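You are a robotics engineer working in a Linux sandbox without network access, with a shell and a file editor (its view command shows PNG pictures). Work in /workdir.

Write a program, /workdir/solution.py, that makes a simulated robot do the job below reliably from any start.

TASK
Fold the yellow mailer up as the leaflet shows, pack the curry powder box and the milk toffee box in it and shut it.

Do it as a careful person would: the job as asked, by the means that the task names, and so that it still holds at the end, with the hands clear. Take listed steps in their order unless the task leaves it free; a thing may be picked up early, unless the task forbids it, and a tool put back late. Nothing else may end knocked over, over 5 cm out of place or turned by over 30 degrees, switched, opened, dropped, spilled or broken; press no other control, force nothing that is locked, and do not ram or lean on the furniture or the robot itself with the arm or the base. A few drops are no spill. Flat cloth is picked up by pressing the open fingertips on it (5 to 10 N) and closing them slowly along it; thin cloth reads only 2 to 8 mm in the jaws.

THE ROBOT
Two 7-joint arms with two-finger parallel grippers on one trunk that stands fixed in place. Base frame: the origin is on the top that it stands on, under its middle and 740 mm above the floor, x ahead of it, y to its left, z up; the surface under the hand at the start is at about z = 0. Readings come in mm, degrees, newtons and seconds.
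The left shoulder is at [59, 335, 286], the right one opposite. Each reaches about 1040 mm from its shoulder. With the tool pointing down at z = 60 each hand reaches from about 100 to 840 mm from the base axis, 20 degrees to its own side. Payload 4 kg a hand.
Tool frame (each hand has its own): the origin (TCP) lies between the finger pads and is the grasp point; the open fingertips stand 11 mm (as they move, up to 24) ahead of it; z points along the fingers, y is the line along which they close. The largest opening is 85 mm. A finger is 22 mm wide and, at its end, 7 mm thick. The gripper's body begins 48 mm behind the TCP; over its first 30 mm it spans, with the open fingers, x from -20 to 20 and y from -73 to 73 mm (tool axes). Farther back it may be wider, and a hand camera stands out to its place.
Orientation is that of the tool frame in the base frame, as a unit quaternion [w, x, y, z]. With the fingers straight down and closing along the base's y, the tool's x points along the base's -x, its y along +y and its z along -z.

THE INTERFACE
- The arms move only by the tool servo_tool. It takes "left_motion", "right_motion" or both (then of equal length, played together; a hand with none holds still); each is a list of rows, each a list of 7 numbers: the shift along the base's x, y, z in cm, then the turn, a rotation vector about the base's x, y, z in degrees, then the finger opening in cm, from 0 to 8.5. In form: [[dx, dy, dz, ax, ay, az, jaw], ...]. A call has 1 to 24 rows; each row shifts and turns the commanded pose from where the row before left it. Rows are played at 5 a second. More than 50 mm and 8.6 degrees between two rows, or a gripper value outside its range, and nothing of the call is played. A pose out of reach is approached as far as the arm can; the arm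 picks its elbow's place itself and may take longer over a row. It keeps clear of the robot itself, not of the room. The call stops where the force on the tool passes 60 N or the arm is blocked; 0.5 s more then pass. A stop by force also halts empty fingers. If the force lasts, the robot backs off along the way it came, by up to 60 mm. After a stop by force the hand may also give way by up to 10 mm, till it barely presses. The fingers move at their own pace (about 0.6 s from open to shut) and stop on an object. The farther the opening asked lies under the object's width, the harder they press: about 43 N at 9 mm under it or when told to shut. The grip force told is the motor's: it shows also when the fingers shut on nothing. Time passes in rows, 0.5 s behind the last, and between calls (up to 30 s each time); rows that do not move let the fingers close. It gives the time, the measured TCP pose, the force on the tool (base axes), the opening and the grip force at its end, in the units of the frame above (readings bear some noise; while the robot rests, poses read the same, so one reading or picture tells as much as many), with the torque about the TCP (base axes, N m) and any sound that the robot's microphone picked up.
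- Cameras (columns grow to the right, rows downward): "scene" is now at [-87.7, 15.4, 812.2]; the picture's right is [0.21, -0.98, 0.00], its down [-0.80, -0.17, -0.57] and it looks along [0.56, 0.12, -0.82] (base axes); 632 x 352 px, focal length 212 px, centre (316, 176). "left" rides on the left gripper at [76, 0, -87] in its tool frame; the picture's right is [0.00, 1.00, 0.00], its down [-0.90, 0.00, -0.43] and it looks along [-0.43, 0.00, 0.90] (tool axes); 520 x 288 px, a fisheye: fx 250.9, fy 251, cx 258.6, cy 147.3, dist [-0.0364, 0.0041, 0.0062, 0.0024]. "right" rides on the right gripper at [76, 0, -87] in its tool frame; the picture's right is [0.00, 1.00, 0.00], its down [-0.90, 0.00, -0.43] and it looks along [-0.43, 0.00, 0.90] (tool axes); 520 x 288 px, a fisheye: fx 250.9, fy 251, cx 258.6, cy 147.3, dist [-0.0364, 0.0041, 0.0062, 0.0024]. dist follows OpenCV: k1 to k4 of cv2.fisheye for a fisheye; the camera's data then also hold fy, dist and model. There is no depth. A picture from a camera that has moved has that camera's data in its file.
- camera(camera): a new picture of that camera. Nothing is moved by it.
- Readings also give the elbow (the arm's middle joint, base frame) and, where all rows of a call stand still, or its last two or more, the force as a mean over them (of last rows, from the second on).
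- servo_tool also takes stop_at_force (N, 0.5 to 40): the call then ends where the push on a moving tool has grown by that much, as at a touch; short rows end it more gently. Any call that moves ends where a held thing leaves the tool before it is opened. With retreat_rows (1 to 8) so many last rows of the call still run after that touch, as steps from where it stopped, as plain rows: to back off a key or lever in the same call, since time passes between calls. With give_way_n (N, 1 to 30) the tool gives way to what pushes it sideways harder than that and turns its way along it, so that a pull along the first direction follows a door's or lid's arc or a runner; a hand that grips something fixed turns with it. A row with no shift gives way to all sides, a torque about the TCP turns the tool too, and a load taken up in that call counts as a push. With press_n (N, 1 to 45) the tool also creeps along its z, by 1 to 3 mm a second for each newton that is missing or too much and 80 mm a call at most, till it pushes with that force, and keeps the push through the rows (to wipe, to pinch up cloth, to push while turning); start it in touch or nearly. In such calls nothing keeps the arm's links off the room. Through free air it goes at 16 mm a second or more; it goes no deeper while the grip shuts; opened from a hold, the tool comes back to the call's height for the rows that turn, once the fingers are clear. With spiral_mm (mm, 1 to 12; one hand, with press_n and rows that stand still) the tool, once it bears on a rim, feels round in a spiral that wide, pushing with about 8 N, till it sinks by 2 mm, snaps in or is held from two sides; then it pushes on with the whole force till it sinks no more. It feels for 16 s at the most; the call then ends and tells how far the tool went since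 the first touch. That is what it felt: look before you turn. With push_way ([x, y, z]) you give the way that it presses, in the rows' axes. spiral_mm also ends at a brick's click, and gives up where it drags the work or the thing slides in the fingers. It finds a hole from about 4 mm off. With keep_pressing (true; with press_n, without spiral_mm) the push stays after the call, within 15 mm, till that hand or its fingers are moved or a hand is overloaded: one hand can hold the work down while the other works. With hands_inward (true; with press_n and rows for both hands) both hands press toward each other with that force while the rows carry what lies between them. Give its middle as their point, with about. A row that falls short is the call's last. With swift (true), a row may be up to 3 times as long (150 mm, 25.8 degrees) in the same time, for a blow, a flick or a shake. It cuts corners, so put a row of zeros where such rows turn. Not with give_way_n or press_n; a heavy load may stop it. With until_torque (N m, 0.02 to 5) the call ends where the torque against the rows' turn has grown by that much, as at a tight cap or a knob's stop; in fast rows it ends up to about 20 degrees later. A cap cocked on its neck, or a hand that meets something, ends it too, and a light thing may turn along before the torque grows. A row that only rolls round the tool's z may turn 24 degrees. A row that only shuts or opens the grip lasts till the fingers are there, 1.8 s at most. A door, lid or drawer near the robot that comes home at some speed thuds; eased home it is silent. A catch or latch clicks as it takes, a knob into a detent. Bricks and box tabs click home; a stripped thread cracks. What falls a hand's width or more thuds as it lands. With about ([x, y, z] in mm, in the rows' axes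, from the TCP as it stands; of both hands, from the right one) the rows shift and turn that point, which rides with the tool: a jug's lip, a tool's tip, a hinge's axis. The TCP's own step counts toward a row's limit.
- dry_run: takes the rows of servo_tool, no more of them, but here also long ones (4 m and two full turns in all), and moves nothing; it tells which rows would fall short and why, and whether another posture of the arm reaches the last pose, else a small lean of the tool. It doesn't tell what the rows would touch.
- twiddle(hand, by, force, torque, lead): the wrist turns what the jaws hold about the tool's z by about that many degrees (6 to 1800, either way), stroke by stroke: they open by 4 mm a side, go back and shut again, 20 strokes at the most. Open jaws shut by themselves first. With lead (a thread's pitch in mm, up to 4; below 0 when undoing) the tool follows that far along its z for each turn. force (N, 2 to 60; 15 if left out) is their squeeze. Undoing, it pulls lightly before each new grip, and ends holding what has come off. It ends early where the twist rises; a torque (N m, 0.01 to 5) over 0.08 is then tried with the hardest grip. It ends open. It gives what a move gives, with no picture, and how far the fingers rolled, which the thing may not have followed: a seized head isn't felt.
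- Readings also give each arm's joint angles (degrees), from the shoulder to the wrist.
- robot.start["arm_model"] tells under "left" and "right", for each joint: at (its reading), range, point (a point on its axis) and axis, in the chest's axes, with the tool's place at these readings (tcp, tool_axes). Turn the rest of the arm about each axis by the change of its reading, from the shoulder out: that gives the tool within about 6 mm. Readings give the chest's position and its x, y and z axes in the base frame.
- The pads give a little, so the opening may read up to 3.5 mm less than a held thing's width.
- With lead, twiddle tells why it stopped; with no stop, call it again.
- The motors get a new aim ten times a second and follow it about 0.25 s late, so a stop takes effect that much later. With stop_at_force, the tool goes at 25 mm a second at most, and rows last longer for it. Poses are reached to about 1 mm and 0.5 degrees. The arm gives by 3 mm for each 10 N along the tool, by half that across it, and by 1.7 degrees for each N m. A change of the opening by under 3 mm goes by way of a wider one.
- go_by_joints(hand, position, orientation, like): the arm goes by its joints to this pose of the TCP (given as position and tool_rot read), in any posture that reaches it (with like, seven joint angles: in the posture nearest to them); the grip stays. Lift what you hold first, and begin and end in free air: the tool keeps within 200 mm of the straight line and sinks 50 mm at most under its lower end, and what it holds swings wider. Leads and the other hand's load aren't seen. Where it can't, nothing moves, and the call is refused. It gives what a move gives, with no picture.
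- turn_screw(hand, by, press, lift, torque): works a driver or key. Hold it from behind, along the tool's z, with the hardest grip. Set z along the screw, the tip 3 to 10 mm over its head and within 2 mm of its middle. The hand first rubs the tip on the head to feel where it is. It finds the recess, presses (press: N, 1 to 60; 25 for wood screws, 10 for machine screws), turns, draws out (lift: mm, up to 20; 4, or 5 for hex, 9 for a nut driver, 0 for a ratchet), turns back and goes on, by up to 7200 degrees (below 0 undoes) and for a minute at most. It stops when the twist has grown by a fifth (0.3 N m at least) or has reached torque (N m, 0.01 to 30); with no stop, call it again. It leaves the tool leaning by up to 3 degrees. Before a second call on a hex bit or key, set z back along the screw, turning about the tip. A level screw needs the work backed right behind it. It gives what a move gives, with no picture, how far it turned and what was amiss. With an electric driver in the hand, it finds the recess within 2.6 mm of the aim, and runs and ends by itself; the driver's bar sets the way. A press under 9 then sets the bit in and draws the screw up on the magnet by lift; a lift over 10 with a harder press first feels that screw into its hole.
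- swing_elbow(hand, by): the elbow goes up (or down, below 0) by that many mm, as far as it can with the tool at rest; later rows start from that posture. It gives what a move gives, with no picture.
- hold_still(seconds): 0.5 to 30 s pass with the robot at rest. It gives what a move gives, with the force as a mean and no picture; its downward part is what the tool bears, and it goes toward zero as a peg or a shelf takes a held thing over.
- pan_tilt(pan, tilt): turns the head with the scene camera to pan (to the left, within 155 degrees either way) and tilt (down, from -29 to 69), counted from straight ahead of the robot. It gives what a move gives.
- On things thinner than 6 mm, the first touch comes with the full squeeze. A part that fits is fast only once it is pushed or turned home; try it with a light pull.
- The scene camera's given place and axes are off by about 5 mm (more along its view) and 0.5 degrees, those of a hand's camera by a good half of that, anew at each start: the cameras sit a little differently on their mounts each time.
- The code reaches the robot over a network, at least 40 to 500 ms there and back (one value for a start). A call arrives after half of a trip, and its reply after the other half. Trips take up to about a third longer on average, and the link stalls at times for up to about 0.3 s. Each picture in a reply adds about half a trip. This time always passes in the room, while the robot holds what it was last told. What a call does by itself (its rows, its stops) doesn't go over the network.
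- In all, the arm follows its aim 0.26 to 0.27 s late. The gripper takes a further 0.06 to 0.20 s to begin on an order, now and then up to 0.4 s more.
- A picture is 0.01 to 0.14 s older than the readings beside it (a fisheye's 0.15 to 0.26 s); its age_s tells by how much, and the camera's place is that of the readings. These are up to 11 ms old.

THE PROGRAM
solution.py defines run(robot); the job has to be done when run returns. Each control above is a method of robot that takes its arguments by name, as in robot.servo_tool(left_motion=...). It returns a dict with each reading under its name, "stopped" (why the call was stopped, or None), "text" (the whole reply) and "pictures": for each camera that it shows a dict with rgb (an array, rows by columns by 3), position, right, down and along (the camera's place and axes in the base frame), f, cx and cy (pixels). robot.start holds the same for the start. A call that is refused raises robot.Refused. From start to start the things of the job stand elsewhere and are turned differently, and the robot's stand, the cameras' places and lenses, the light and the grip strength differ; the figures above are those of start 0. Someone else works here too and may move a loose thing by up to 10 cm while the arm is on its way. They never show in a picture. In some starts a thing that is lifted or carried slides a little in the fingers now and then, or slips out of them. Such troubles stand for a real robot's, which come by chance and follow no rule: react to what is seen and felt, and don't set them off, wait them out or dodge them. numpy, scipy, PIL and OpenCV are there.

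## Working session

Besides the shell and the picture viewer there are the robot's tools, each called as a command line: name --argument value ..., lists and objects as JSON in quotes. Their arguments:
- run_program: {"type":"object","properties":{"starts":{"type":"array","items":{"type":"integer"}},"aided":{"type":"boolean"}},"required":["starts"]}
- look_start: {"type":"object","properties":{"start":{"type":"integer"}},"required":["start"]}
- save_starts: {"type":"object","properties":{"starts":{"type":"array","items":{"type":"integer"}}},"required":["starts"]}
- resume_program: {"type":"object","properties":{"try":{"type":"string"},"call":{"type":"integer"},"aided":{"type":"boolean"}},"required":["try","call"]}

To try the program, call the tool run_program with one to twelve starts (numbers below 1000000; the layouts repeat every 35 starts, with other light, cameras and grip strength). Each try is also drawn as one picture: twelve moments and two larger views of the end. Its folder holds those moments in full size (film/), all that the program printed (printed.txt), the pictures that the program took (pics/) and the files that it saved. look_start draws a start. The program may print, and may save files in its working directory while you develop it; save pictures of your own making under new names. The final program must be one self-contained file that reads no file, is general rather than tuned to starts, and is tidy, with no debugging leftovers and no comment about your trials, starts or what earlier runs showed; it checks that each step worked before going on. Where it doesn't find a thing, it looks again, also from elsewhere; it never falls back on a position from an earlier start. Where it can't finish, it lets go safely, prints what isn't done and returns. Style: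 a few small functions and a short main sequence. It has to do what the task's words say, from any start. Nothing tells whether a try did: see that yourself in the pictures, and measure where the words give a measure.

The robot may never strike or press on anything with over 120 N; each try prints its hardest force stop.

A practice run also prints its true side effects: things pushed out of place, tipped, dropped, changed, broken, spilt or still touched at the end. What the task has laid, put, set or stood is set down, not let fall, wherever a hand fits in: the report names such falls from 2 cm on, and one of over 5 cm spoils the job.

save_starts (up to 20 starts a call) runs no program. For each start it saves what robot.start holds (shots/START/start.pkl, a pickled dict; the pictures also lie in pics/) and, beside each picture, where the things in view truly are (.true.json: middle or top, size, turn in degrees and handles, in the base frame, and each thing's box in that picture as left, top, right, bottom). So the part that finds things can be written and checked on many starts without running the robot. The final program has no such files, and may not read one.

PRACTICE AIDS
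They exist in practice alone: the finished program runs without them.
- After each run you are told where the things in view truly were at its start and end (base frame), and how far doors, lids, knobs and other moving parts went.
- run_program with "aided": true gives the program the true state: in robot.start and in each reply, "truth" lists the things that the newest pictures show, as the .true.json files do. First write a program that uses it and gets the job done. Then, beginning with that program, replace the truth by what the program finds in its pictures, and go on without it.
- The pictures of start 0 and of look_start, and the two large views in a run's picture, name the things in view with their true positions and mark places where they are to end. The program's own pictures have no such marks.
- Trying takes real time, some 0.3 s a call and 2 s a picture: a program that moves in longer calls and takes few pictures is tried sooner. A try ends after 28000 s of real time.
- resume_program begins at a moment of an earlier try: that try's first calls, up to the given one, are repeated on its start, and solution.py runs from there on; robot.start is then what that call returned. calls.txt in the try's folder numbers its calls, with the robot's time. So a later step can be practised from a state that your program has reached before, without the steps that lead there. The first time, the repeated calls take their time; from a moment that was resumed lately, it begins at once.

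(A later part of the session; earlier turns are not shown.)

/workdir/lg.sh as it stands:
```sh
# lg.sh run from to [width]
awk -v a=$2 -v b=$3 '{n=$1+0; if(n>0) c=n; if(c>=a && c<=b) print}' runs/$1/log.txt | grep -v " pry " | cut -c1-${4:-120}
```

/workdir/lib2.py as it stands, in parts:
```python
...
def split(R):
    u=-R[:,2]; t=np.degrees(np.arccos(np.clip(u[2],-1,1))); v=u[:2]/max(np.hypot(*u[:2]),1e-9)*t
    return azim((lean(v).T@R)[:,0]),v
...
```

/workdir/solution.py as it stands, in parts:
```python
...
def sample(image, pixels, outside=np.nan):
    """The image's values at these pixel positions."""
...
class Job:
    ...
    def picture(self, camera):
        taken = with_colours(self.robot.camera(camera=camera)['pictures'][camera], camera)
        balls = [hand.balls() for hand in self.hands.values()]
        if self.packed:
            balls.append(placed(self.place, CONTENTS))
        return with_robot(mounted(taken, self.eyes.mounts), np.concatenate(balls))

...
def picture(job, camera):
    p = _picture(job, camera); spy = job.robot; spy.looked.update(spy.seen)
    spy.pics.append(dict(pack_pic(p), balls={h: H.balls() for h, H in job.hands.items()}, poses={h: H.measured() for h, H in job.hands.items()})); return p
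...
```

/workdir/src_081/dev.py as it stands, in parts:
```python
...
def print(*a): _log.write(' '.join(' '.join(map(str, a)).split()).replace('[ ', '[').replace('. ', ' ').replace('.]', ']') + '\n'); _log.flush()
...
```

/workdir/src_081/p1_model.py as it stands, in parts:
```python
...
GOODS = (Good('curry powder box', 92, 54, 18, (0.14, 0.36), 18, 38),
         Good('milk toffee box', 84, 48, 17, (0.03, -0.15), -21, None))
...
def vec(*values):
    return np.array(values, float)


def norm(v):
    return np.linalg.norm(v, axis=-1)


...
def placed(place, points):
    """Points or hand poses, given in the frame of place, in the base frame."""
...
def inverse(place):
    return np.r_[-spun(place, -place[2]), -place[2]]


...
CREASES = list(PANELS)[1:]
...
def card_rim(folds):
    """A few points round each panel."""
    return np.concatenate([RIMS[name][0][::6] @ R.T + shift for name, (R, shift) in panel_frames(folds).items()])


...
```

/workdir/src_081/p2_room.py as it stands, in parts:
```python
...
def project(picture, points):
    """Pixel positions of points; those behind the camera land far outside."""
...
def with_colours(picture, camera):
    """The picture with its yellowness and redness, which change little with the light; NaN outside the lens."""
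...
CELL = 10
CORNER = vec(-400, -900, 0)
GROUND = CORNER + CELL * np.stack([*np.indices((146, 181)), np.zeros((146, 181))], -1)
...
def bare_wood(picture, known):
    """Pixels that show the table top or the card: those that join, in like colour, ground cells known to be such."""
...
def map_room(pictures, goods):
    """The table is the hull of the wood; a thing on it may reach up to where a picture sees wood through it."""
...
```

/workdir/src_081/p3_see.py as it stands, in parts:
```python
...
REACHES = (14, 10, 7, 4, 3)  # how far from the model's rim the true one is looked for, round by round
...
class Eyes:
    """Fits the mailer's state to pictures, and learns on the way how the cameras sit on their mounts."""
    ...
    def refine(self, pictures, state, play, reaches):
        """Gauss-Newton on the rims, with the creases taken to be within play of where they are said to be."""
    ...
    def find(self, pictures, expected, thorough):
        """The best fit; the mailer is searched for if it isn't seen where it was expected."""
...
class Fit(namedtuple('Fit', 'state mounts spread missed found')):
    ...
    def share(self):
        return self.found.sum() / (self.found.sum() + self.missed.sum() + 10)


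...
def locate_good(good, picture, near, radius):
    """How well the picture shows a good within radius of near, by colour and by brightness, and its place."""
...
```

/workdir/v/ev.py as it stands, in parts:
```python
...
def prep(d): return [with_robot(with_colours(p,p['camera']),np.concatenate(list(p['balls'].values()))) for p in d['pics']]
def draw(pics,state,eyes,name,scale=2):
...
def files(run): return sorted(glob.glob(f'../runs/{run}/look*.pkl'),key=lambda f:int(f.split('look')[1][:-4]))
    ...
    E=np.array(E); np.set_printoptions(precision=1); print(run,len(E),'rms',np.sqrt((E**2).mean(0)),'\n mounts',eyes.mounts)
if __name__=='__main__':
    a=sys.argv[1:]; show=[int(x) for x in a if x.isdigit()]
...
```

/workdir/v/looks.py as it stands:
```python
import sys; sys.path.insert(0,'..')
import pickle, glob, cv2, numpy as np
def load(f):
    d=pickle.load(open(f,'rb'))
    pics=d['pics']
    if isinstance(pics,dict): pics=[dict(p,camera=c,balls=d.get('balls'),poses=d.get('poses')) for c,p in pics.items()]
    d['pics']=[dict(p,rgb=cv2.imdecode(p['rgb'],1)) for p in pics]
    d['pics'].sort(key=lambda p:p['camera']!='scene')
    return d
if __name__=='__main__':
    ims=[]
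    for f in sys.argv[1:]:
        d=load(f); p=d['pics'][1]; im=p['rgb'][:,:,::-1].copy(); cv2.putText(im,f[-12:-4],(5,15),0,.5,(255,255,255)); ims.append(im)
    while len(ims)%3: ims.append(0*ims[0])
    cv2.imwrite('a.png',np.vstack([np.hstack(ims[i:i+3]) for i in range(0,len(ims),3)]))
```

```bash
cd /workdir/v; cat > e1.py <<'E'
from ev import *
np.set_printoptions(precision=1)
for run,ns in (('081_start25',(861,915,1158)),('081_start12',(947,999,1176)),('081_start3',(823,878,1059)),('081_start4',(917,989,1302))):
  for n in ns:
    f=[f for f in files(run) if int(f.split('look')[1][:-4])>=n][0]; d=load(f); out=[]
    for g in GOODS:
        g=g._replace(height=g.height+3); r=[]
        for p in [p for p in d['pics'] if p['camera']!='scene'][:2]:
            s,pl=locate_good(g,with_colours(p,p['camera']),d['tplace'],90)
            if s>.5: r.append(np.r_[placed(inverse(d['tplace']),pl)[:2],(pl[2]-d['tplace'][2])%180])
        out.append(np.mean(r,0) if r else None)
    print(run,f[-8:-4],*out)
E
python e1.py; cd ..; grep -n -A3 "touch R\[-2" runs/081_start{12,3,4}/log.txt | grep -E "touch|grip" | tail -8 | cut -c1-140;  grep -h -B3 "release L\[1[0-9] " runs/081_start{12,3,4}/log.txt | grep -E "touch|grip" | cut -c1-100
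```

```text
081_start25 0861 [42.8  2.1 87.8] None
081_start25 0915 [52.1  1.9 90. ] [-19.8   2.1  90.5]
081_start25 1158 [50.8  2.5 89. ] [-21.1   4.3  90. ]
081_start12 0947 [42.2  0.3 87.5] None
081_start12 0999 [49.6  0.6 88.5] [-20.6   1.6  90.2]
081_start12 1176 [49.2  2.3 88.5] [-19.8   3.9  89.5]
081_start3 0823 [42.9  1.9 89.2] None
081_start3 0878 [46.3  1.8 89.5] [-18.4   4.4  90.2]
081_start3 1059 [44.7  0.3 88.8] [-21.3   2.5  90.2]
081_start4 0917 [42.8  3.7 88. ] None
081_start4 0989 [50.6  3.7 88. ] [-13.5   7.4  88.8]
081_start4 1302 [51.3  3.5 89. ] [-12.9   8.8  88.5]
runs/081_start12/log.txt:321:967 touch R[-21 3 5] f[0 -0 -0] j48.1 |
runs/081_start3/log.txt:270:841 touch R[-21 3 15] f[-0 0 -0] j48.1 |
runs/081_start4/log.txt:299:950 touch R[-22 2 15] f[0 0 1] j48.1 |
908 touch L[18 4 6] f[0 0 1] j53.3 |
909 grip L[17 4 8] f[1 -1 -0] j62.8 | m[1 0 0 0]
802 touch L[19 2 5] f[-0 -0 -0] j53.2 |
803 grip L[18 3 7] f[1 -0 0] j63.5 | m[2 -1 0 0]
896 touch L[18 3 5] f[0 -1 1] j53.3 |
```

```bash
cd /workdir; for s in 25 12 3 4 24 1 0; do echo "--- $s: $(grep -c LOOK runs/081_start$s/log.txt) looks; views: $(grep -o '| v[0-9]' runs/081_start$s/log.txt | sort | uniq -c | tr -s ' \n' ' ')"; grep LOOK runs/081_start$s/log.txt | grep '!' | sed -E 's/ LOOK \[[^]]*\].*\|//' | tr '\n' ';' | cut -c1-700; echo; done; for s in 12 3 4; do grep bend_wing runs/081_start$s/log.txt | grep -oE "w[+-]=[0-9-]+" | tr '\n' ' '; echo; done
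```

```text
--- 25: 53 looks; views:  19 | v1 31 | v2 2 | v3 1 | v4 
638 v1 s0.71 0s e(-0.6,-0.5,0.3) !L=-0;

--- 12: 54 looks; views:  19 | v1 32 | v2 3 | v3 
548 v3 s0.74 6s e(0.7,-0.7,-0.6) !L=-6;591 v2 s0.86 6s e(-0.7,-1.0,-0.7) !fe+=75;607 v1 s0.82 0s e(-0.7,-0.6,-0.5) !fe+=75;707 v1 s0.85 0s e(-0.5,-0.2,-0.1) !be-=90;1236 v1 s0.75 1s e(-0.1,9.1,179.8) !F=90 !PLACE;1263 v2 s0.80 9s e(-2.2,2.6,2.4) !F=90 !PLACE;1278 v1 s0.66 2s e(-2.2,-0.4,1.9) !F=90 !PLACE;1309 v2 s0.74 4s e(-5.6,3.0,0.3) !L=84 !PLACE;

--- 3: 45 looks; views:  17 | v1 26 | v2 2 | v3 
276 v2 s0.81 30s e(0.5,0.6,0.0) !T=1 !w+=0 !w-=-14;292 v1 s0.82 0s e(0.5,0.2,-0.4) !T=1 !w+=0 !w-=-14;605 v1 s0.73 0s e(0.4,0.3,-0.0) !L=-1;

--- 4: 60 looks; views:  20 | v1 38 | v2 2 | v3 
464 v2 s0.73 7s e(-0.9,-0.5,0.2) !T=1;697 v1 s0.72 0s e(0.8,2.3,-0.2) !L=7;766 v1 s0.85 0s e(1.1,-3.0,0.0) !PLACE;1032 v2 s0.75 6s e(0.7,-2.7,-0.0) !T=-1;1050 v2 s0.72 2s e(0.7,-2.9,-0.1) !T=-1;1069 v2 s0.61 5s e(0.4,-2.8,0.3) !T=-1;1098 v2 s0.77 4s e(0.2,-3.1,0.2) !PLACE;1192 v1 s0.71 0s e(-1.4,1.2,-0.1) !w-=71;1257 v2 s0.69 4s e(-3.0,-0.4,0.5) !PLACE;1302 v2 s0.79 3s e(-0.5,-3.1,0.5) !PLACE;1441 v2 s0.81 7s e(0.3,-2.8,0.2) !T=93;

--- 24: 21 looks; views:  7 | v1 12 | v2 2 | v3 

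--- 1: 40 looks; views:  14 | v1 24 | v2 2 | v3 

--- 0: 11 looks; views:  7 | v1 3 | v2 1 | v3 

w-=148 w-=154 w-=88 w+=147 w+=163 w+=94 
w-=150 w-=157 w-=90 w+=143 w+=159 w+=91 
w-=36 w-=46 w-=28 w-=24 w-=144 w-=155 w-=89 w+=145 w+=151 w+=87 w-=147 w-=162 w-=96 
```

```bash
cd /workdir; for s in 24 1 0; do echo "--- $s"; grep -E "AT |^[a-zA-Z]|>>|refused" runs/081_start$s/log.txt | grep -v "click" | sed -E 's/ \[[-0-9 ]*\] (\[[-0-9 ]*\] )*t=/ t=/' | awk '{printf "%s; ", substr($0,1,150)} END {print ""}' | sed -E 's/ cpu=[0-9]+//g; s/AT //g' | cut -c1-2600; done
```

```text
--- 24
SURVEY [184 19 95] [-2 -168 171] [160 278 2] [-1 -167 172] [161 282 -178]; 103 fold wall [223 34 107] -1 left t=293; 182 lift lid [219 131 194] -1 right t=471; 313 fold wall [239 171 253] -1 right t=751; refused go_by_joints it found no way there; nothing moved; refused go_by_joints it found no way there; nothing moved; refused go_by_joints it found no way there; nothing moved; refused go_by_joints it found no way there; nothing moved; refused go_by_joints it found no way there; nothing moved; folding an ear: the right hand fell short: there is no free way; 408 fold ear [274 351 267] ('back ear', 1) right t=1003; 466 fold ear [236 212 192] ('front ear', -1) left t=1166; 524 fold ear [235 67 112] ('front ear', 1) left t=1307; folding an ear: the left hand fell short: there is no free way; Not finished: the mailer was not recognised; END cpu 458; 
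--- 1
SURVEY [209 39 96] [188 -354 166] [215 457 40] [188 -357 165] [214 454 40]; 45 fold wall [263 40 96] -1 left t=130; 133 lift lid [221 161 200] -1 right t=307; 251 fold wall [242 203 289] 1 left t=530; 314 fold ear [239 164 366] ('back ear', 1) left t=681; 371 fold ear [260 184 441] ('front ear', 1) left t=806; 406 fold ear [262 168 435] ('back ear', 1) left t=874; 462 fold ear [259 67 438] ('front ear', -1) right t=984; 519 fold ear [259 186 438] ('back ear', 1) left t=1116; folding an ear: the curry powder box was not found; 680 fold ear [260 -151 469] ('back ear', -1) right t=1450; 714 rais side [259 -151 469] -1 right t=1531; 776 lock side [260 -153 468] -1 right t=1649; 846 rais side [256 -22 436] 1 left t=1804; 907 lock side [256 -22 437] 1 left t=1921; packing: the curry powder box was not found; packing: the curry powder box was not found; packing: the curry powder box was not found; END cpu 335; 
--- 0
SURVEY [608 419 -186] [786 200 156] [303 302 20] [795 200 -25] [302 297 -159]; 146 fold wall [499 441 -202] -1 left t=319; 248 lift lid [461 387 -307] -1 left t=516; 326 fold wall [464 390 -308] -1 left t=649; Not finished: the mailer was not recognised; END cpu 319; 
```

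```bash
cd /workdir; ./lg.sh 081_start0 326 400 150 | tail -14; ./lg.sh 081_start24 555 700 130 | grep -v "grip" | head -40; cd v; cat > e1.py <<'E'
from ev import *
def sheet(f,idx=None,k=1):
    d=load(f); pics=prep(d); tf={**d['folds'],**d['tfolds']}
    true=np.r_[d['tplace'],[tf[k] for k in CREASES]]; exp=np.r_[d['place'],[d['folds'][k] for k in CREASES]]; print(f,'tilt',d['tilt'],'\n',true,'\n',exp)
    return d,pics,true,exp
if __name__=='__main__':
    f=files('081_start0')[-1]; d,pics,true,exp=sheet(f); eyes=Eyes(); S=pickle.load(open(sorted(glob.glob('../runs/081_start0/state*'))[-1],'rb')); eyes.mounts,eyes.certainty,_=S['mounts']
    hp=[p for p in pics if p['camera']!='scene']
    for n in (2,5):
        fit=eyes.find(hp[:n]+pics[:1],exp,True); print(fit.state,fit.share(),fit.found,fit.missed)
    fit=eyes.refine(pics,true,3,REACHES); print(fit.state,fit.share(),fit.found,fit.missed)
    ims=[draw([p],fit.state,eyes,None,1) for p in hp[:4]]
    cv2.imwrite('a.png',np.vstack([np.hstack(ims[:2]),np.hstack(ims[2:])]))
E
python e1.py
```

```text
354 let_go R[-127 -26 65] f[0 0 1] | B=92 m[16 -38 8 0]
355 park R[-177 -273 388] f[-0 -0 0] | B=86 m[25 -53 16 0]
366 travel L[0 -50 201][0 -19 -91] | B=94 m[23 -54 18 0]
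367 travel L[1 -60 196][0 -22 -45] | L=12 B=100 m[14 -44 49 0]
368 travel L[0 -70 193][-0 -25 -0] | B=106 m[21 -57 57 0]
370 travel L[20 -60 191][7 -23 30] | m[38 -70 66 0]
371 travel L[41 -49 190][14 -19 61] | m[61 -70 69 0]
372 travel L[64 -38 192][20 -15 90] | m[69 -69 68 1]
374 travel L[43 -42 195][13 -16 31] | B=102
375 travel L[21 -42 199][6 -16 -30] | B=87
376 travel L[-0 -40 203][0 -15 -90] | B=91
379 travel L[-23 -38 198][-7 -17 -134] | B=86
Not finished: the mailer was not recognised
END cpu 319
559 LOOK [235 66 113] F=78 B=71 L=12 fe+=84 be+=90 fe-=89 be-=-13 | v2 s0.75 8s e(1.4,-0.1,0.2)
564 GOOD curry [262 -300 52] M [-348 118] moved 2 e(-0.5,1.5)
566 pick_up L[-347 119 11] f[-0 -0 -0] |
568 pick_up L[-347 119 15] f[1 -0 -0] j53.1 |
569 put_aside L[-208 222 16] f[0 1 -1] j53.1 |
570 touch L[-207 222 3] f[-0 1 2] j53.1 |
572 release L[-205 222 50] f[1 0 1] j63.1 |
577 pinch_front L[-2 -51 29] f[0 -1 0] j2.7 | F=90 B=72
578 slide L[-220 41 31] f[-0 -0 -0] j2.7 | m[-216 92 0 1]
580 slide L[3 -52 86] f[-0 -0 -0] j49.9 | m[5 -1 0 0]
590 LOOK [234 -170 113] F=89 B=73 L=11 fe+=83 be+=90 fe-=90 be-=-13 | v2 s0.80 9s e(1.1,-0.3,0.2)
593 travel L[12 129 83][3 -5 -151] | L=26 be-=-8 m[17 -49 6 77]
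595 park L[124 -322 177] f[1 0 0] | B=74 m[22 -95 6 0]
599 look_round |
601 look_round |
603 look_round |
606 GOOD curry [111 -212 142] M [9 130] moved inf e(0.6,-0.8)
610 travel L[10 129 84][2 -5 -158] | L=23 m[18 -51 5 76]
613 park L[123 -323 179] f[1 0 0] | m[22 -96 5 0]
617 look_round |
619 look_round |
621 look_round |
624 GOOD curry [111 -212 142] M [9 130] moved inf e(0.6,-0.8)
628 travel L[9 129 84][2 -6 -158] | m[20 -51 4 77]
631 park L[122 -323 179] f[-1 -0 1] | m[22 -97 4 0]
635 look_round |
637 look_round |
639 look_round |
642 GOOD curry [111 -212 142] M [9 130] moved inf e(0.6,-0.8)
646 travel L[10 130 83][2 -5 -158] | m[20 -55 3 75]
647 travel L[9 129 84][2 -5 -158] | m[20 -53 3 77]
649 park L[124 -323 178] f[0 0 1] | F=85 be-=-10 m[29 -101 12 77]
650 park L[520 -471 263] f[0 -0 0] | m[31 -103 12 75]
653 look_round |
655 look_round |
657 look_round |
660 GOOD curry [109 -213 138] M [9 132] moved inf e(-0.3,-2.8)
folding an ear: the left hand fell short: there is no free way
Not finished: the mailer was not recognised
END cpu 458
../runs/081_start0/look0382.pkl tilt 0 
 [562. 406. 121.  82.  86.  11.  -0. -40. -13.   0.  -0.   0.   0. -41. -13. -14.   0.   1.   0.] 
 [ 465.  392. -307.   89.   77.   16.    2.  -41.    1.   -1.    0.    0.    0.  -42.   -1.   -1.    1.    0.    1.]
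[ 473.  384. -307.   13.   76.   56.   96.   90.    0.  -20.    9.    7.    6.  -48.   48.  102.   80.   90.    4.] 0.09774436090225563 [ 0  4  0  0  0  2  0 10  0  0  6  0  2  0  1  1  0] [ 1 68  1  2 16 26  3 27 13  2  9  3 15  3 24 15  2]
[ 509.  431. -440.   96.   77.   18.    5.   90.   90.   36.   90.   88.   92.   -9.   41.   90.   57.   36.   -0.] 0.09060402684563758 [ 5 20  0  5  8  0  0  7  6  0  0 11  3  3  9  0  4] [ 52 180   9  29  77  11  23  84  80  41  12  36   7  45  17   8  92]
[562. 407. 121.  81.  87.  11.   0. -41. -12.   1.   1.   0.   0. -40. -13. -16.  -0.   1.   1.] 0.3207317073170732 [29 34 30  1 10 23 11 15 28  4 53  0  0 13  0  0 12] [ 0 55  9 11 96  3 50 60 15  5 54 43 24 13 48 10 51]
```

View /workdir/v/a.png

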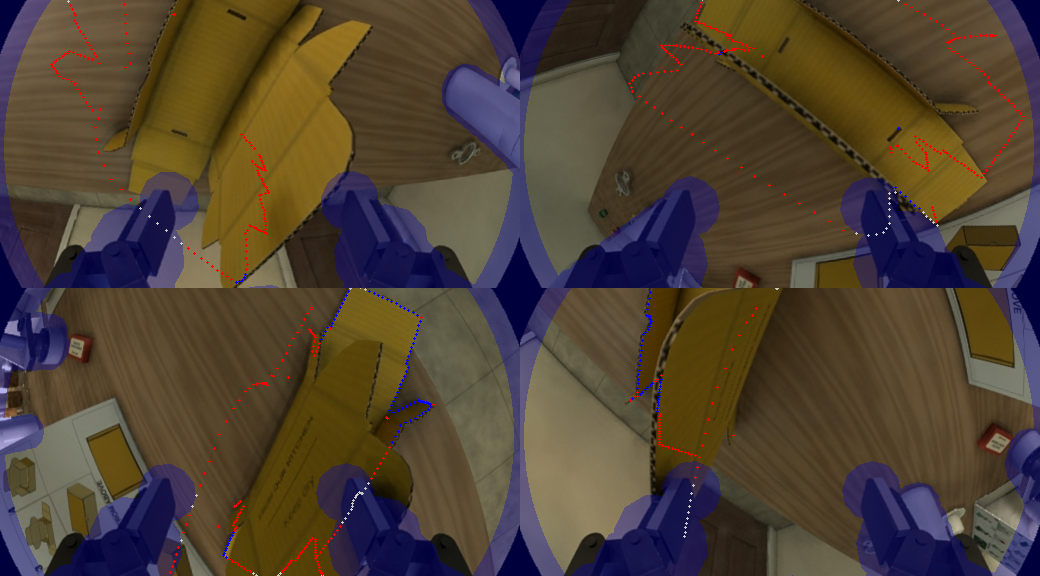

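```bash
cd /workdir; ./lg.sh 081_start0 326 355 150 | head -20; echo; grep -nE "m\[[-0-9]+ [-0-9]+ [-0-9]+ [-0-9]+\]" runs/081_start{25,12,3,4,24,1,0}/log.txt | grep -E "travel|park|let_go|view" | awk '{match($0,/m\[[^]]*\]/); s=substr($0,RSTART+2,RLENGTH-3); split(s,a," "); if (sqrt(a[1]^2+a[2]^2)+2*sqrt(a[3]^2)>14 || a[4]>3) print}' | grep -v start0 | sed 's/runs.081_//; s/log.txt:[0-9]*://' | cut -c1-110 | head -40
```

```text
326 LOOK [464 390 -308] F=89 B=35 L=12 fe+=-41 fe-=-42 | v2 s0.96 2s e(-1.4,-0.9,0.5)
326 AT fold wall [464 390 -308] -1 left [-20 20 135] [0 25 0] t=649 cpu=4
335 touch R[-123 -25 8] f[0 1 2] |
337 grip R[-120 -25 7] f[-12 -3 30] | m[2 -1 1 0]
342 LOOK [465 392 -307] F=89 B=35 L=12 fe+=-41 fe-=-42 | v1 s0.94 0s e(-0.6,-1.3,0.4)
347 fold_back L[-35 140 14] f[1 1 0] | L=18 B=50
348 fold_back L[-35 10 28] f[-1 16 26] | B=145 be-=-16 w-=-18 L=6 be+=-16 m[2 -8 -3 0]
349 fold_back L[-35 7 24] f[-1 9 16] | B=151 be-=-36 L=-0 F=82 be+=-36
350 fold_back L[-34 146 58] f[-0 -0 0] | be-=-13 w-=-14 B=118 L=9 be+=-13
351 let_go L[-35 146 62] f[1 -0 -1] |
352 let_go L[-33 147 86] f[-0 0 0] |
353 let_go R[-120 -26 8] f[0 -2 19] |
354 let_go R[-127 -26 65] f[0 0 1] | B=92 m[16 -38 8 0]
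355 park R[-177 -273 388] f[-0 -0 0] | B=86 m[25 -53 16 0]

start25/2 park L[362 549 381] f[-0 -0 0] | m[536 473 155 0]
start25/279 let_go R[-126 -25 66] f[-0 1 -1] | B=88 m[19 -37 2 0]
start25/280 park R[-157 -272 390] f[1 -1 -1] | B=85 m[28 -43 4 0]
start25/291 travel L[1 -51 202][0 -18 -91] | L=16 B=94 o-=2 m[31 -37 7 2]
start25/292 travel L[1 -61 197][0 -22 -45] | L=12 B=86 m[31 -31 10 0]
start25/295 travel L[-39 -28 239][-6 -25 -36] | m[3 10 6 0]
start25/1290 let_go R[-1 62 85] f[-0 -0 -0] | m[8 -3 4 0]
start12/2 park L[351 565 380] f[1 -0 -0] | m[466 427 -174 0]
start12/236 let_go R[-127 -26 65] f[1 -1 1] | m[1 -9 -3 0]
start12/276 let_go R[-41 -9 58] f[0 -0 0] | w-=-3 m[-0 7 8 0]
start3/2 park L[355 657 322] f[1 -0 -0] | m[537 423 -175 0]
start3/261 let_go R[-126 -27 67] f[-0 0 -0] | B=86 m[19 -37 0 0]
start3/262 park R[-164 -270 389] f[-0 -0 -0] | m[26 -42 2 0]
start4/2 park L[330 666 322] f[-0 -0 -0] | m[536 469 -149 0]
start4/375 let_go R[40 -8 64] f[1 -1 0] | m[14 -0 3 0]
start4/1327 travel L[0 -20 84][0 -2 136] j60.3 | B=87 L=80 T=97 m[-10 6 -8 1]
start4/1328 travel L[-6 -24 88][0 -1 92] j62.2 | B=83 T=92 L=85 m[-15 16 -22 4]
start4/1330 travel L[0 -24 83][-0 0 45] | m[-12 2 -14 0]
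start4/1335 let_go R[1 66 85] f[1 -1 -0] | m[-13 -1 -14 0]
start24/2 park L[434 499 382] f[0 -1 -1] | m[183 21 95 0]
start24/593 travel L[12 129 83][3 -5 -151] | L=26 be-=-8 m[17 -49 6 77]
start24/595 park L[124 -322 177] f[1 0 0] | B=74 m[22 -95 6 0]
start24/610 travel L[10 129 84][2 -5 -158] | L=23 m[18 -51 5 76]
start24/613 park L[123 -323 179] f[1 0 0] | m[22 -96 5 0]
start24/628 travel L[9 129 84][2 -6 -158] | m[20 -51 4 77]
start24/631 park L[122 -323 179] f[-1 -0 1] | m[22 -97 4 0]
start24/646 travel L[10 130 83][2 -5 -158] | m[20 -55 3 75]
start24/647 travel L[9 129 84][2 -5 -158] | m[20 -53 3 77]
start24/649 park L[124 -323 178] f[0 0 1] | F=85 be-=-10 m[29 -101 12 77]
start24/650 park L[520 -471 263] f[0 -0 0] | m[31 -103 12 75]
start1/2 park L[469 449 294] f[0 -0 1] | m[209 39 96 0]
```

```bash
cd /workdir; grep -hE "GOOD|put_aside|touch [LR].*j[45]" runs/081_start1/log.txt | cut -c1-100 | head -24; cd v; cat > room.py <<'E'
from ev import *
def roomim(run,i=-1):
    fs=sorted(glob.glob(f'../runs/{run}/state*'),key=lambda f:int(f.split('state')[1][:-4])); S=pickle.load(open(fs[i],'rb')); table,h=S['room']
    im=np.zeros(h.shape+(3,),np.uint8); im[table]=(90,120,150); im[h>0]=np.c_[60+h[h>0]*.6,0*h[h>0],255-h[h>0]*.8]
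    k=4; im=cv2.resize(im,None,fx=k,fy=k,interpolation=cv2.INTER_NEAREST)
    def px(p): return (int((p[1]-CORNER[1])/CELL*k+k/2),int((p[0]-CORNER[0])/CELL*k+k/2))
    for q in placed(S['place'],card_rim(S['folds'])): cv2.circle(im,px(q),1,(0,255,255),-1)
    for g,p in S['goods'].items(): cv2.circle(im,px(p),14,(0,255,0),2)
    for n,t in S['T'].items():
        if 'mailer' not in n and 'centre' in t: cv2.circle(im,px(t['centre']),3,(255,255,255),-1)
    return im[::-1,::-1],S
if __name__=='__main__':
    im,S=roomim(sys.argv[1]); print({n:t['centre'] for n,t in S['T'].items() if 'mailer' not in n and t['centre'][1]>300})
    f=cv2.imread(f'../runs/{sys.argv[1]}/film.png'); ps=sorted(glob.glob(f'../runs/{sys.argv[1]}/pics/*scene.png')); a=np.vstack([cv2.imread(p) for p in (ps[3],ps[-2])])
    cv2.imwrite('a.png',np.hstack([np.vstack([im,np.zeros((704-im.shape[0],im.shape[1],3),np.uint8)]),a]))
E
python room.py 081_start1
```

```text
219 GOOD milk [214 453 40] M [-88 -278] moved 4 e(-0.3,-1.1)
226 put_aside L[-36 -449 19] f[0 -0 -0] j48.0 |
227 touch L[-37 -449 6] f[-0 -1 -0] j48.0 |
565 GOOD curry [188 -358 165] M [-548 -40] moved 3 e(0.4,0.6)
572 touch R[-548 -39 5] f[-0 -0 0] j41.9 |
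{'milk toffee box': [111.0, 599.0, 9.0], 'ring cradle': [230.0, 660.0, 7.0], 'steel barrel': [102.0, 660.0, 35.0], 'brass die': [110.0, 714.0, 11.0], 'dough roll': [-5.0, 700.0, 32.0], 'dough saucer': [-5.0, 700.0, 3.0], 'press stand': [70.0, 900.0, 103.0], 'leaflet': [-179.0, 900.0, 133.0]}
```

View /workdir/v/a.png

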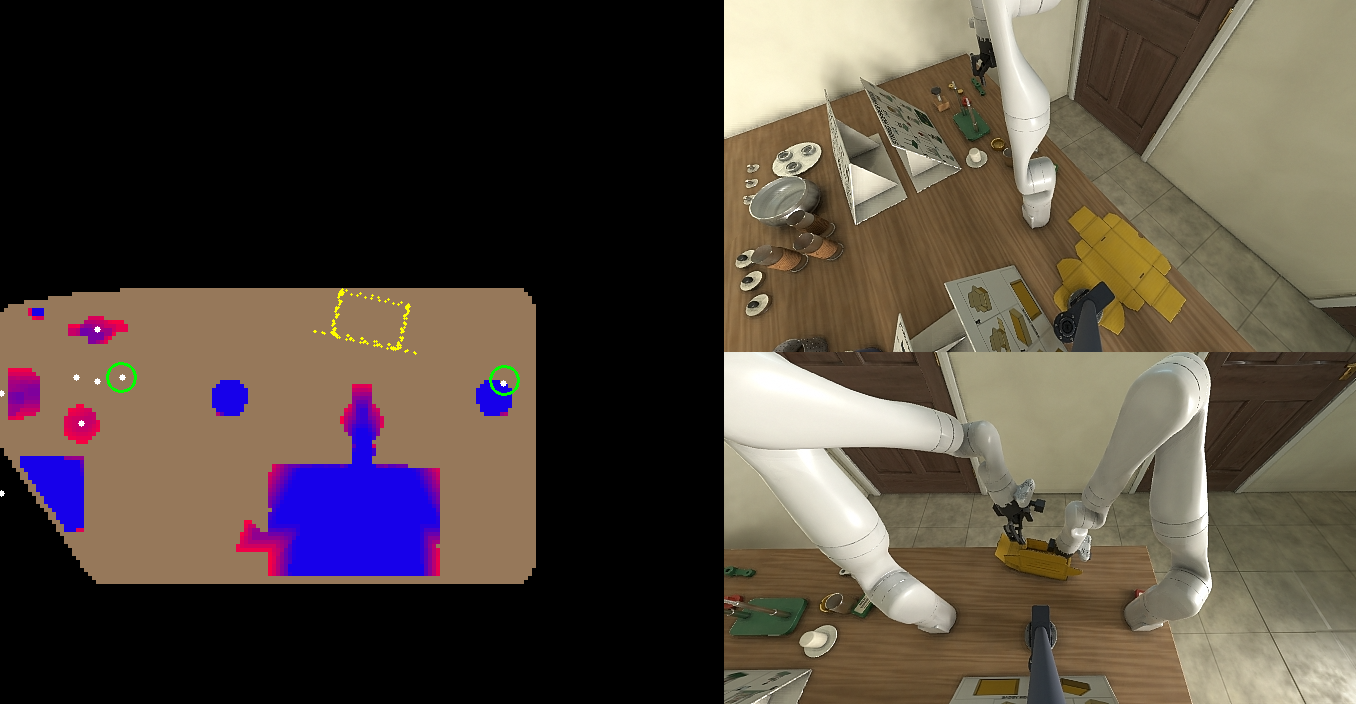

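```bash
cd /workdir; ./lg.sh 081_start1 560 590 130 | head -14; ls runs/081_start1/pics | head -14 | tr '\n' ' '; cd v; cat > wood.py <<'E'
from ev import *
import json
def pics_of(run,n=6):
    out=[]
    for f in sorted(glob.glob(f'../runs/{run}/pics/*.png'))[3:3+n]:
        j=json.load(open(f[:-3]+'json')); out.append((f,j))
    return out
print(pics_of('081_start1')[1])
E
python wood.py | cut -c1-600
```

```text
565 GOOD curry [188 -358 165] M [-548 -40] moved 3 e(0.4,0.6)
569 pick_up R[-549 -44 14] f[-0 1 -0] |
571 pick_up R[-549 -38 16] f[-0 1 0] j41.9 |
572 touch R[-548 -39 5] f[-0 -0 0] j41.9 |
574 pick_up R[-549 -45 65] f[0 -1 0] |
582 look_round |
584 look_round |
586 look_round |
000_left.json 000_left.png 000_right.json 000_right.png 000_scene.json 000_scene.png 001_scene.json 001_scene.png 014_scene.json 014_scene.png 016_scene.json 016_scene.png 018_scene.json 018_scene.png ('../runs/081_start1/pics/014_scene.png', {'position': [-119.4, -57.9, 808.7], 'right': [-0.8185, -0.5746, 0.0], 'down': [-0.4875, 0.6944, -0.5294], 'along': [0.3042, -0.4333, -0.8484], 'f': 229.0, 'cx': 316.0, 'cy': 176.0, 'age_s': 0.033})
```

```bash
cd /workdir/v; cat > wood.py <<'E'
from ev import *
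import json
def pics_of(run):
    fs=sorted(glob.glob(f'../runs/{run}/pics/*.png'))[3:9]; out=[]
    for f in fs:
        j=json.load(open(f[:-3]+'json')); cam=f.split('_')[-1][:-4]; out.append(with_colours(dict(j,rgb=cv2.imread(f)[:,:,::-1].copy()),cam))
    return out
if __name__=='__main__':
    ps=pics_of(sys.argv[1]); print([p['camera'] for p in ps]); near=(GROUND[...,0]>70)&(norm(GROUND)<280); room=map_room(ps,[]); known=room.table&(room.heights==0); ims=[]
    for p in (ps[2],ps[3],ps[4]):
        im=p['rgb'][:,:,::-1].copy(); w=bare_wood(p,known); c=project(p,vec((100,660,20)))[0]; m=im.copy(); m[~w]=m[~w]*.4+(120,0,120)
        ims.append(np.vstack([cv2.resize(cv2.getRectSubPix(x,(200,150),tuple(map(float,c))),None,fx=2.3,fy=2.3,interpolation=cv2.INTER_CUBIC) for x in (im,m)]))
    cv2.imwrite('a.png',np.hstack(ims))
E
python wood.py 081_start1
```

```text
['scene', 'scene', 'scene', 'scene', 'left', 'right']
```

View /workdir/v/a.png

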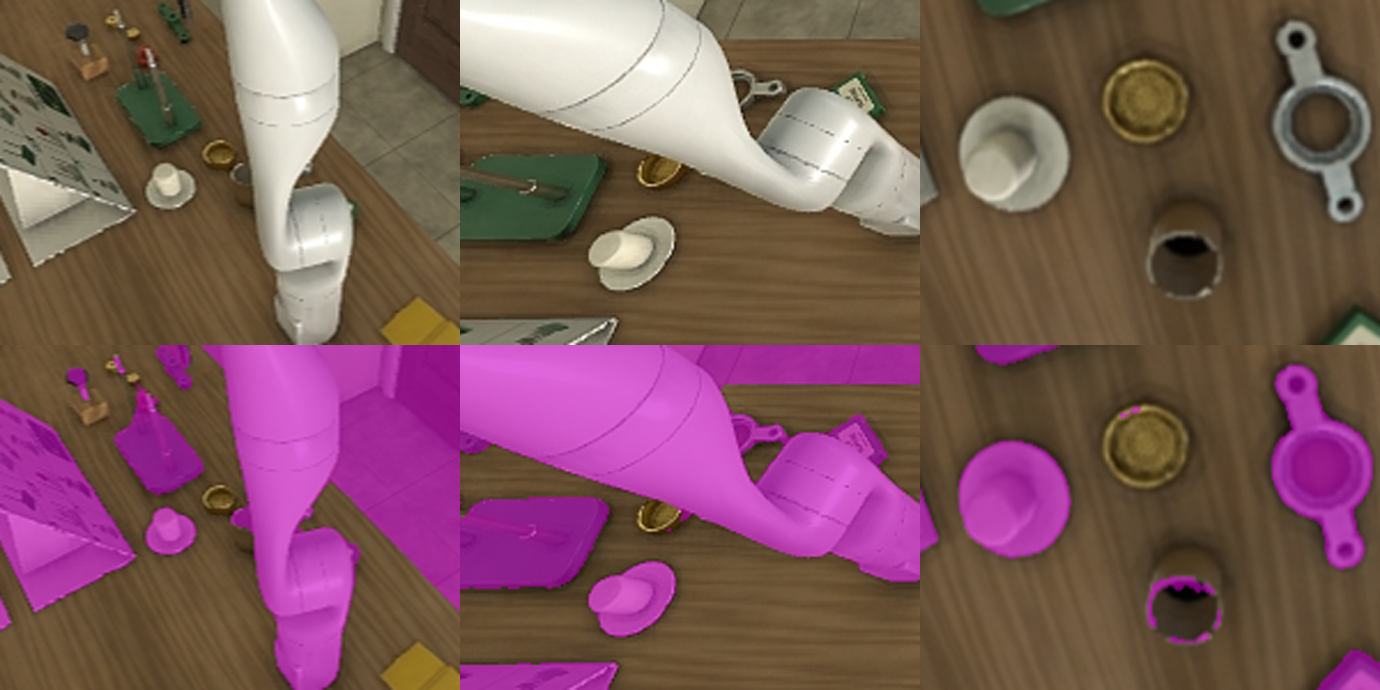

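```bash
cd /workdir/v; cat > wood2.py <<'E'
from wood import *
import solution as S
def bare2(picture, known):
    pixels = project(picture, GROUND)
    redness = sample(picture['red'], pixels)[known]
    if np.isfinite(redness).sum() < 150:
        return np.zeros(picture['red'].shape, bool)
    excess = picture['red'] - np.nanpercentile(redness, 65)
    calm = ndimage.gaussian_gradient_magnitude(np.log(picture['bright'] + 30), 0.8) < THR
    labels, count = ndimage.label(ndimage.binary_opening(calm & (excess > -0.05) & (excess < 0.08), iterations=2))
    on_known = ndimage.map_coordinates(labels, pixels[known].T[::-1], order=0)
    return (labels > 0) & (np.bincount(on_known, minlength=count + 1) > 15)[labels]
old=S.bare_wood; THR=float(sys.argv[1]); ims=[]
for run in sys.argv[2:]:
    ps=pics_of(run); S.bare_wood=old; a=map_room(ps,[]); S.bare_wood=bare2; b=map_room(ps,[])
    im=np.zeros(a.heights.shape+(3,),np.uint8); im[a.table]=(60,80,100); im[b.table]=(90,120,150); im[b.heights>0]=(0,255,0); im[b.heights>25]=(0,255,255); im[a.heights>0]=(200,60,60)
    im=cv2.resize(im[::-1,::-1].copy(),None,fx=2,fy=2,interpolation=cv2.INTER_NEAREST); cv2.putText(im,run[4:],(5,15),0,.5,(255,255,255)); ims.append(im)
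while len(ims)%4: ims.append(0*ims[0])
cv2.imwrite('a.png',np.vstack([np.hstack(ims[i:i+4]) for i in range(0,len(ims),4)]))
E
python wood2.py 0.06 081_start{1,24,25,0,4} 080_start{13,15,18,32,2,7,22}
```

```text
(no output)
```

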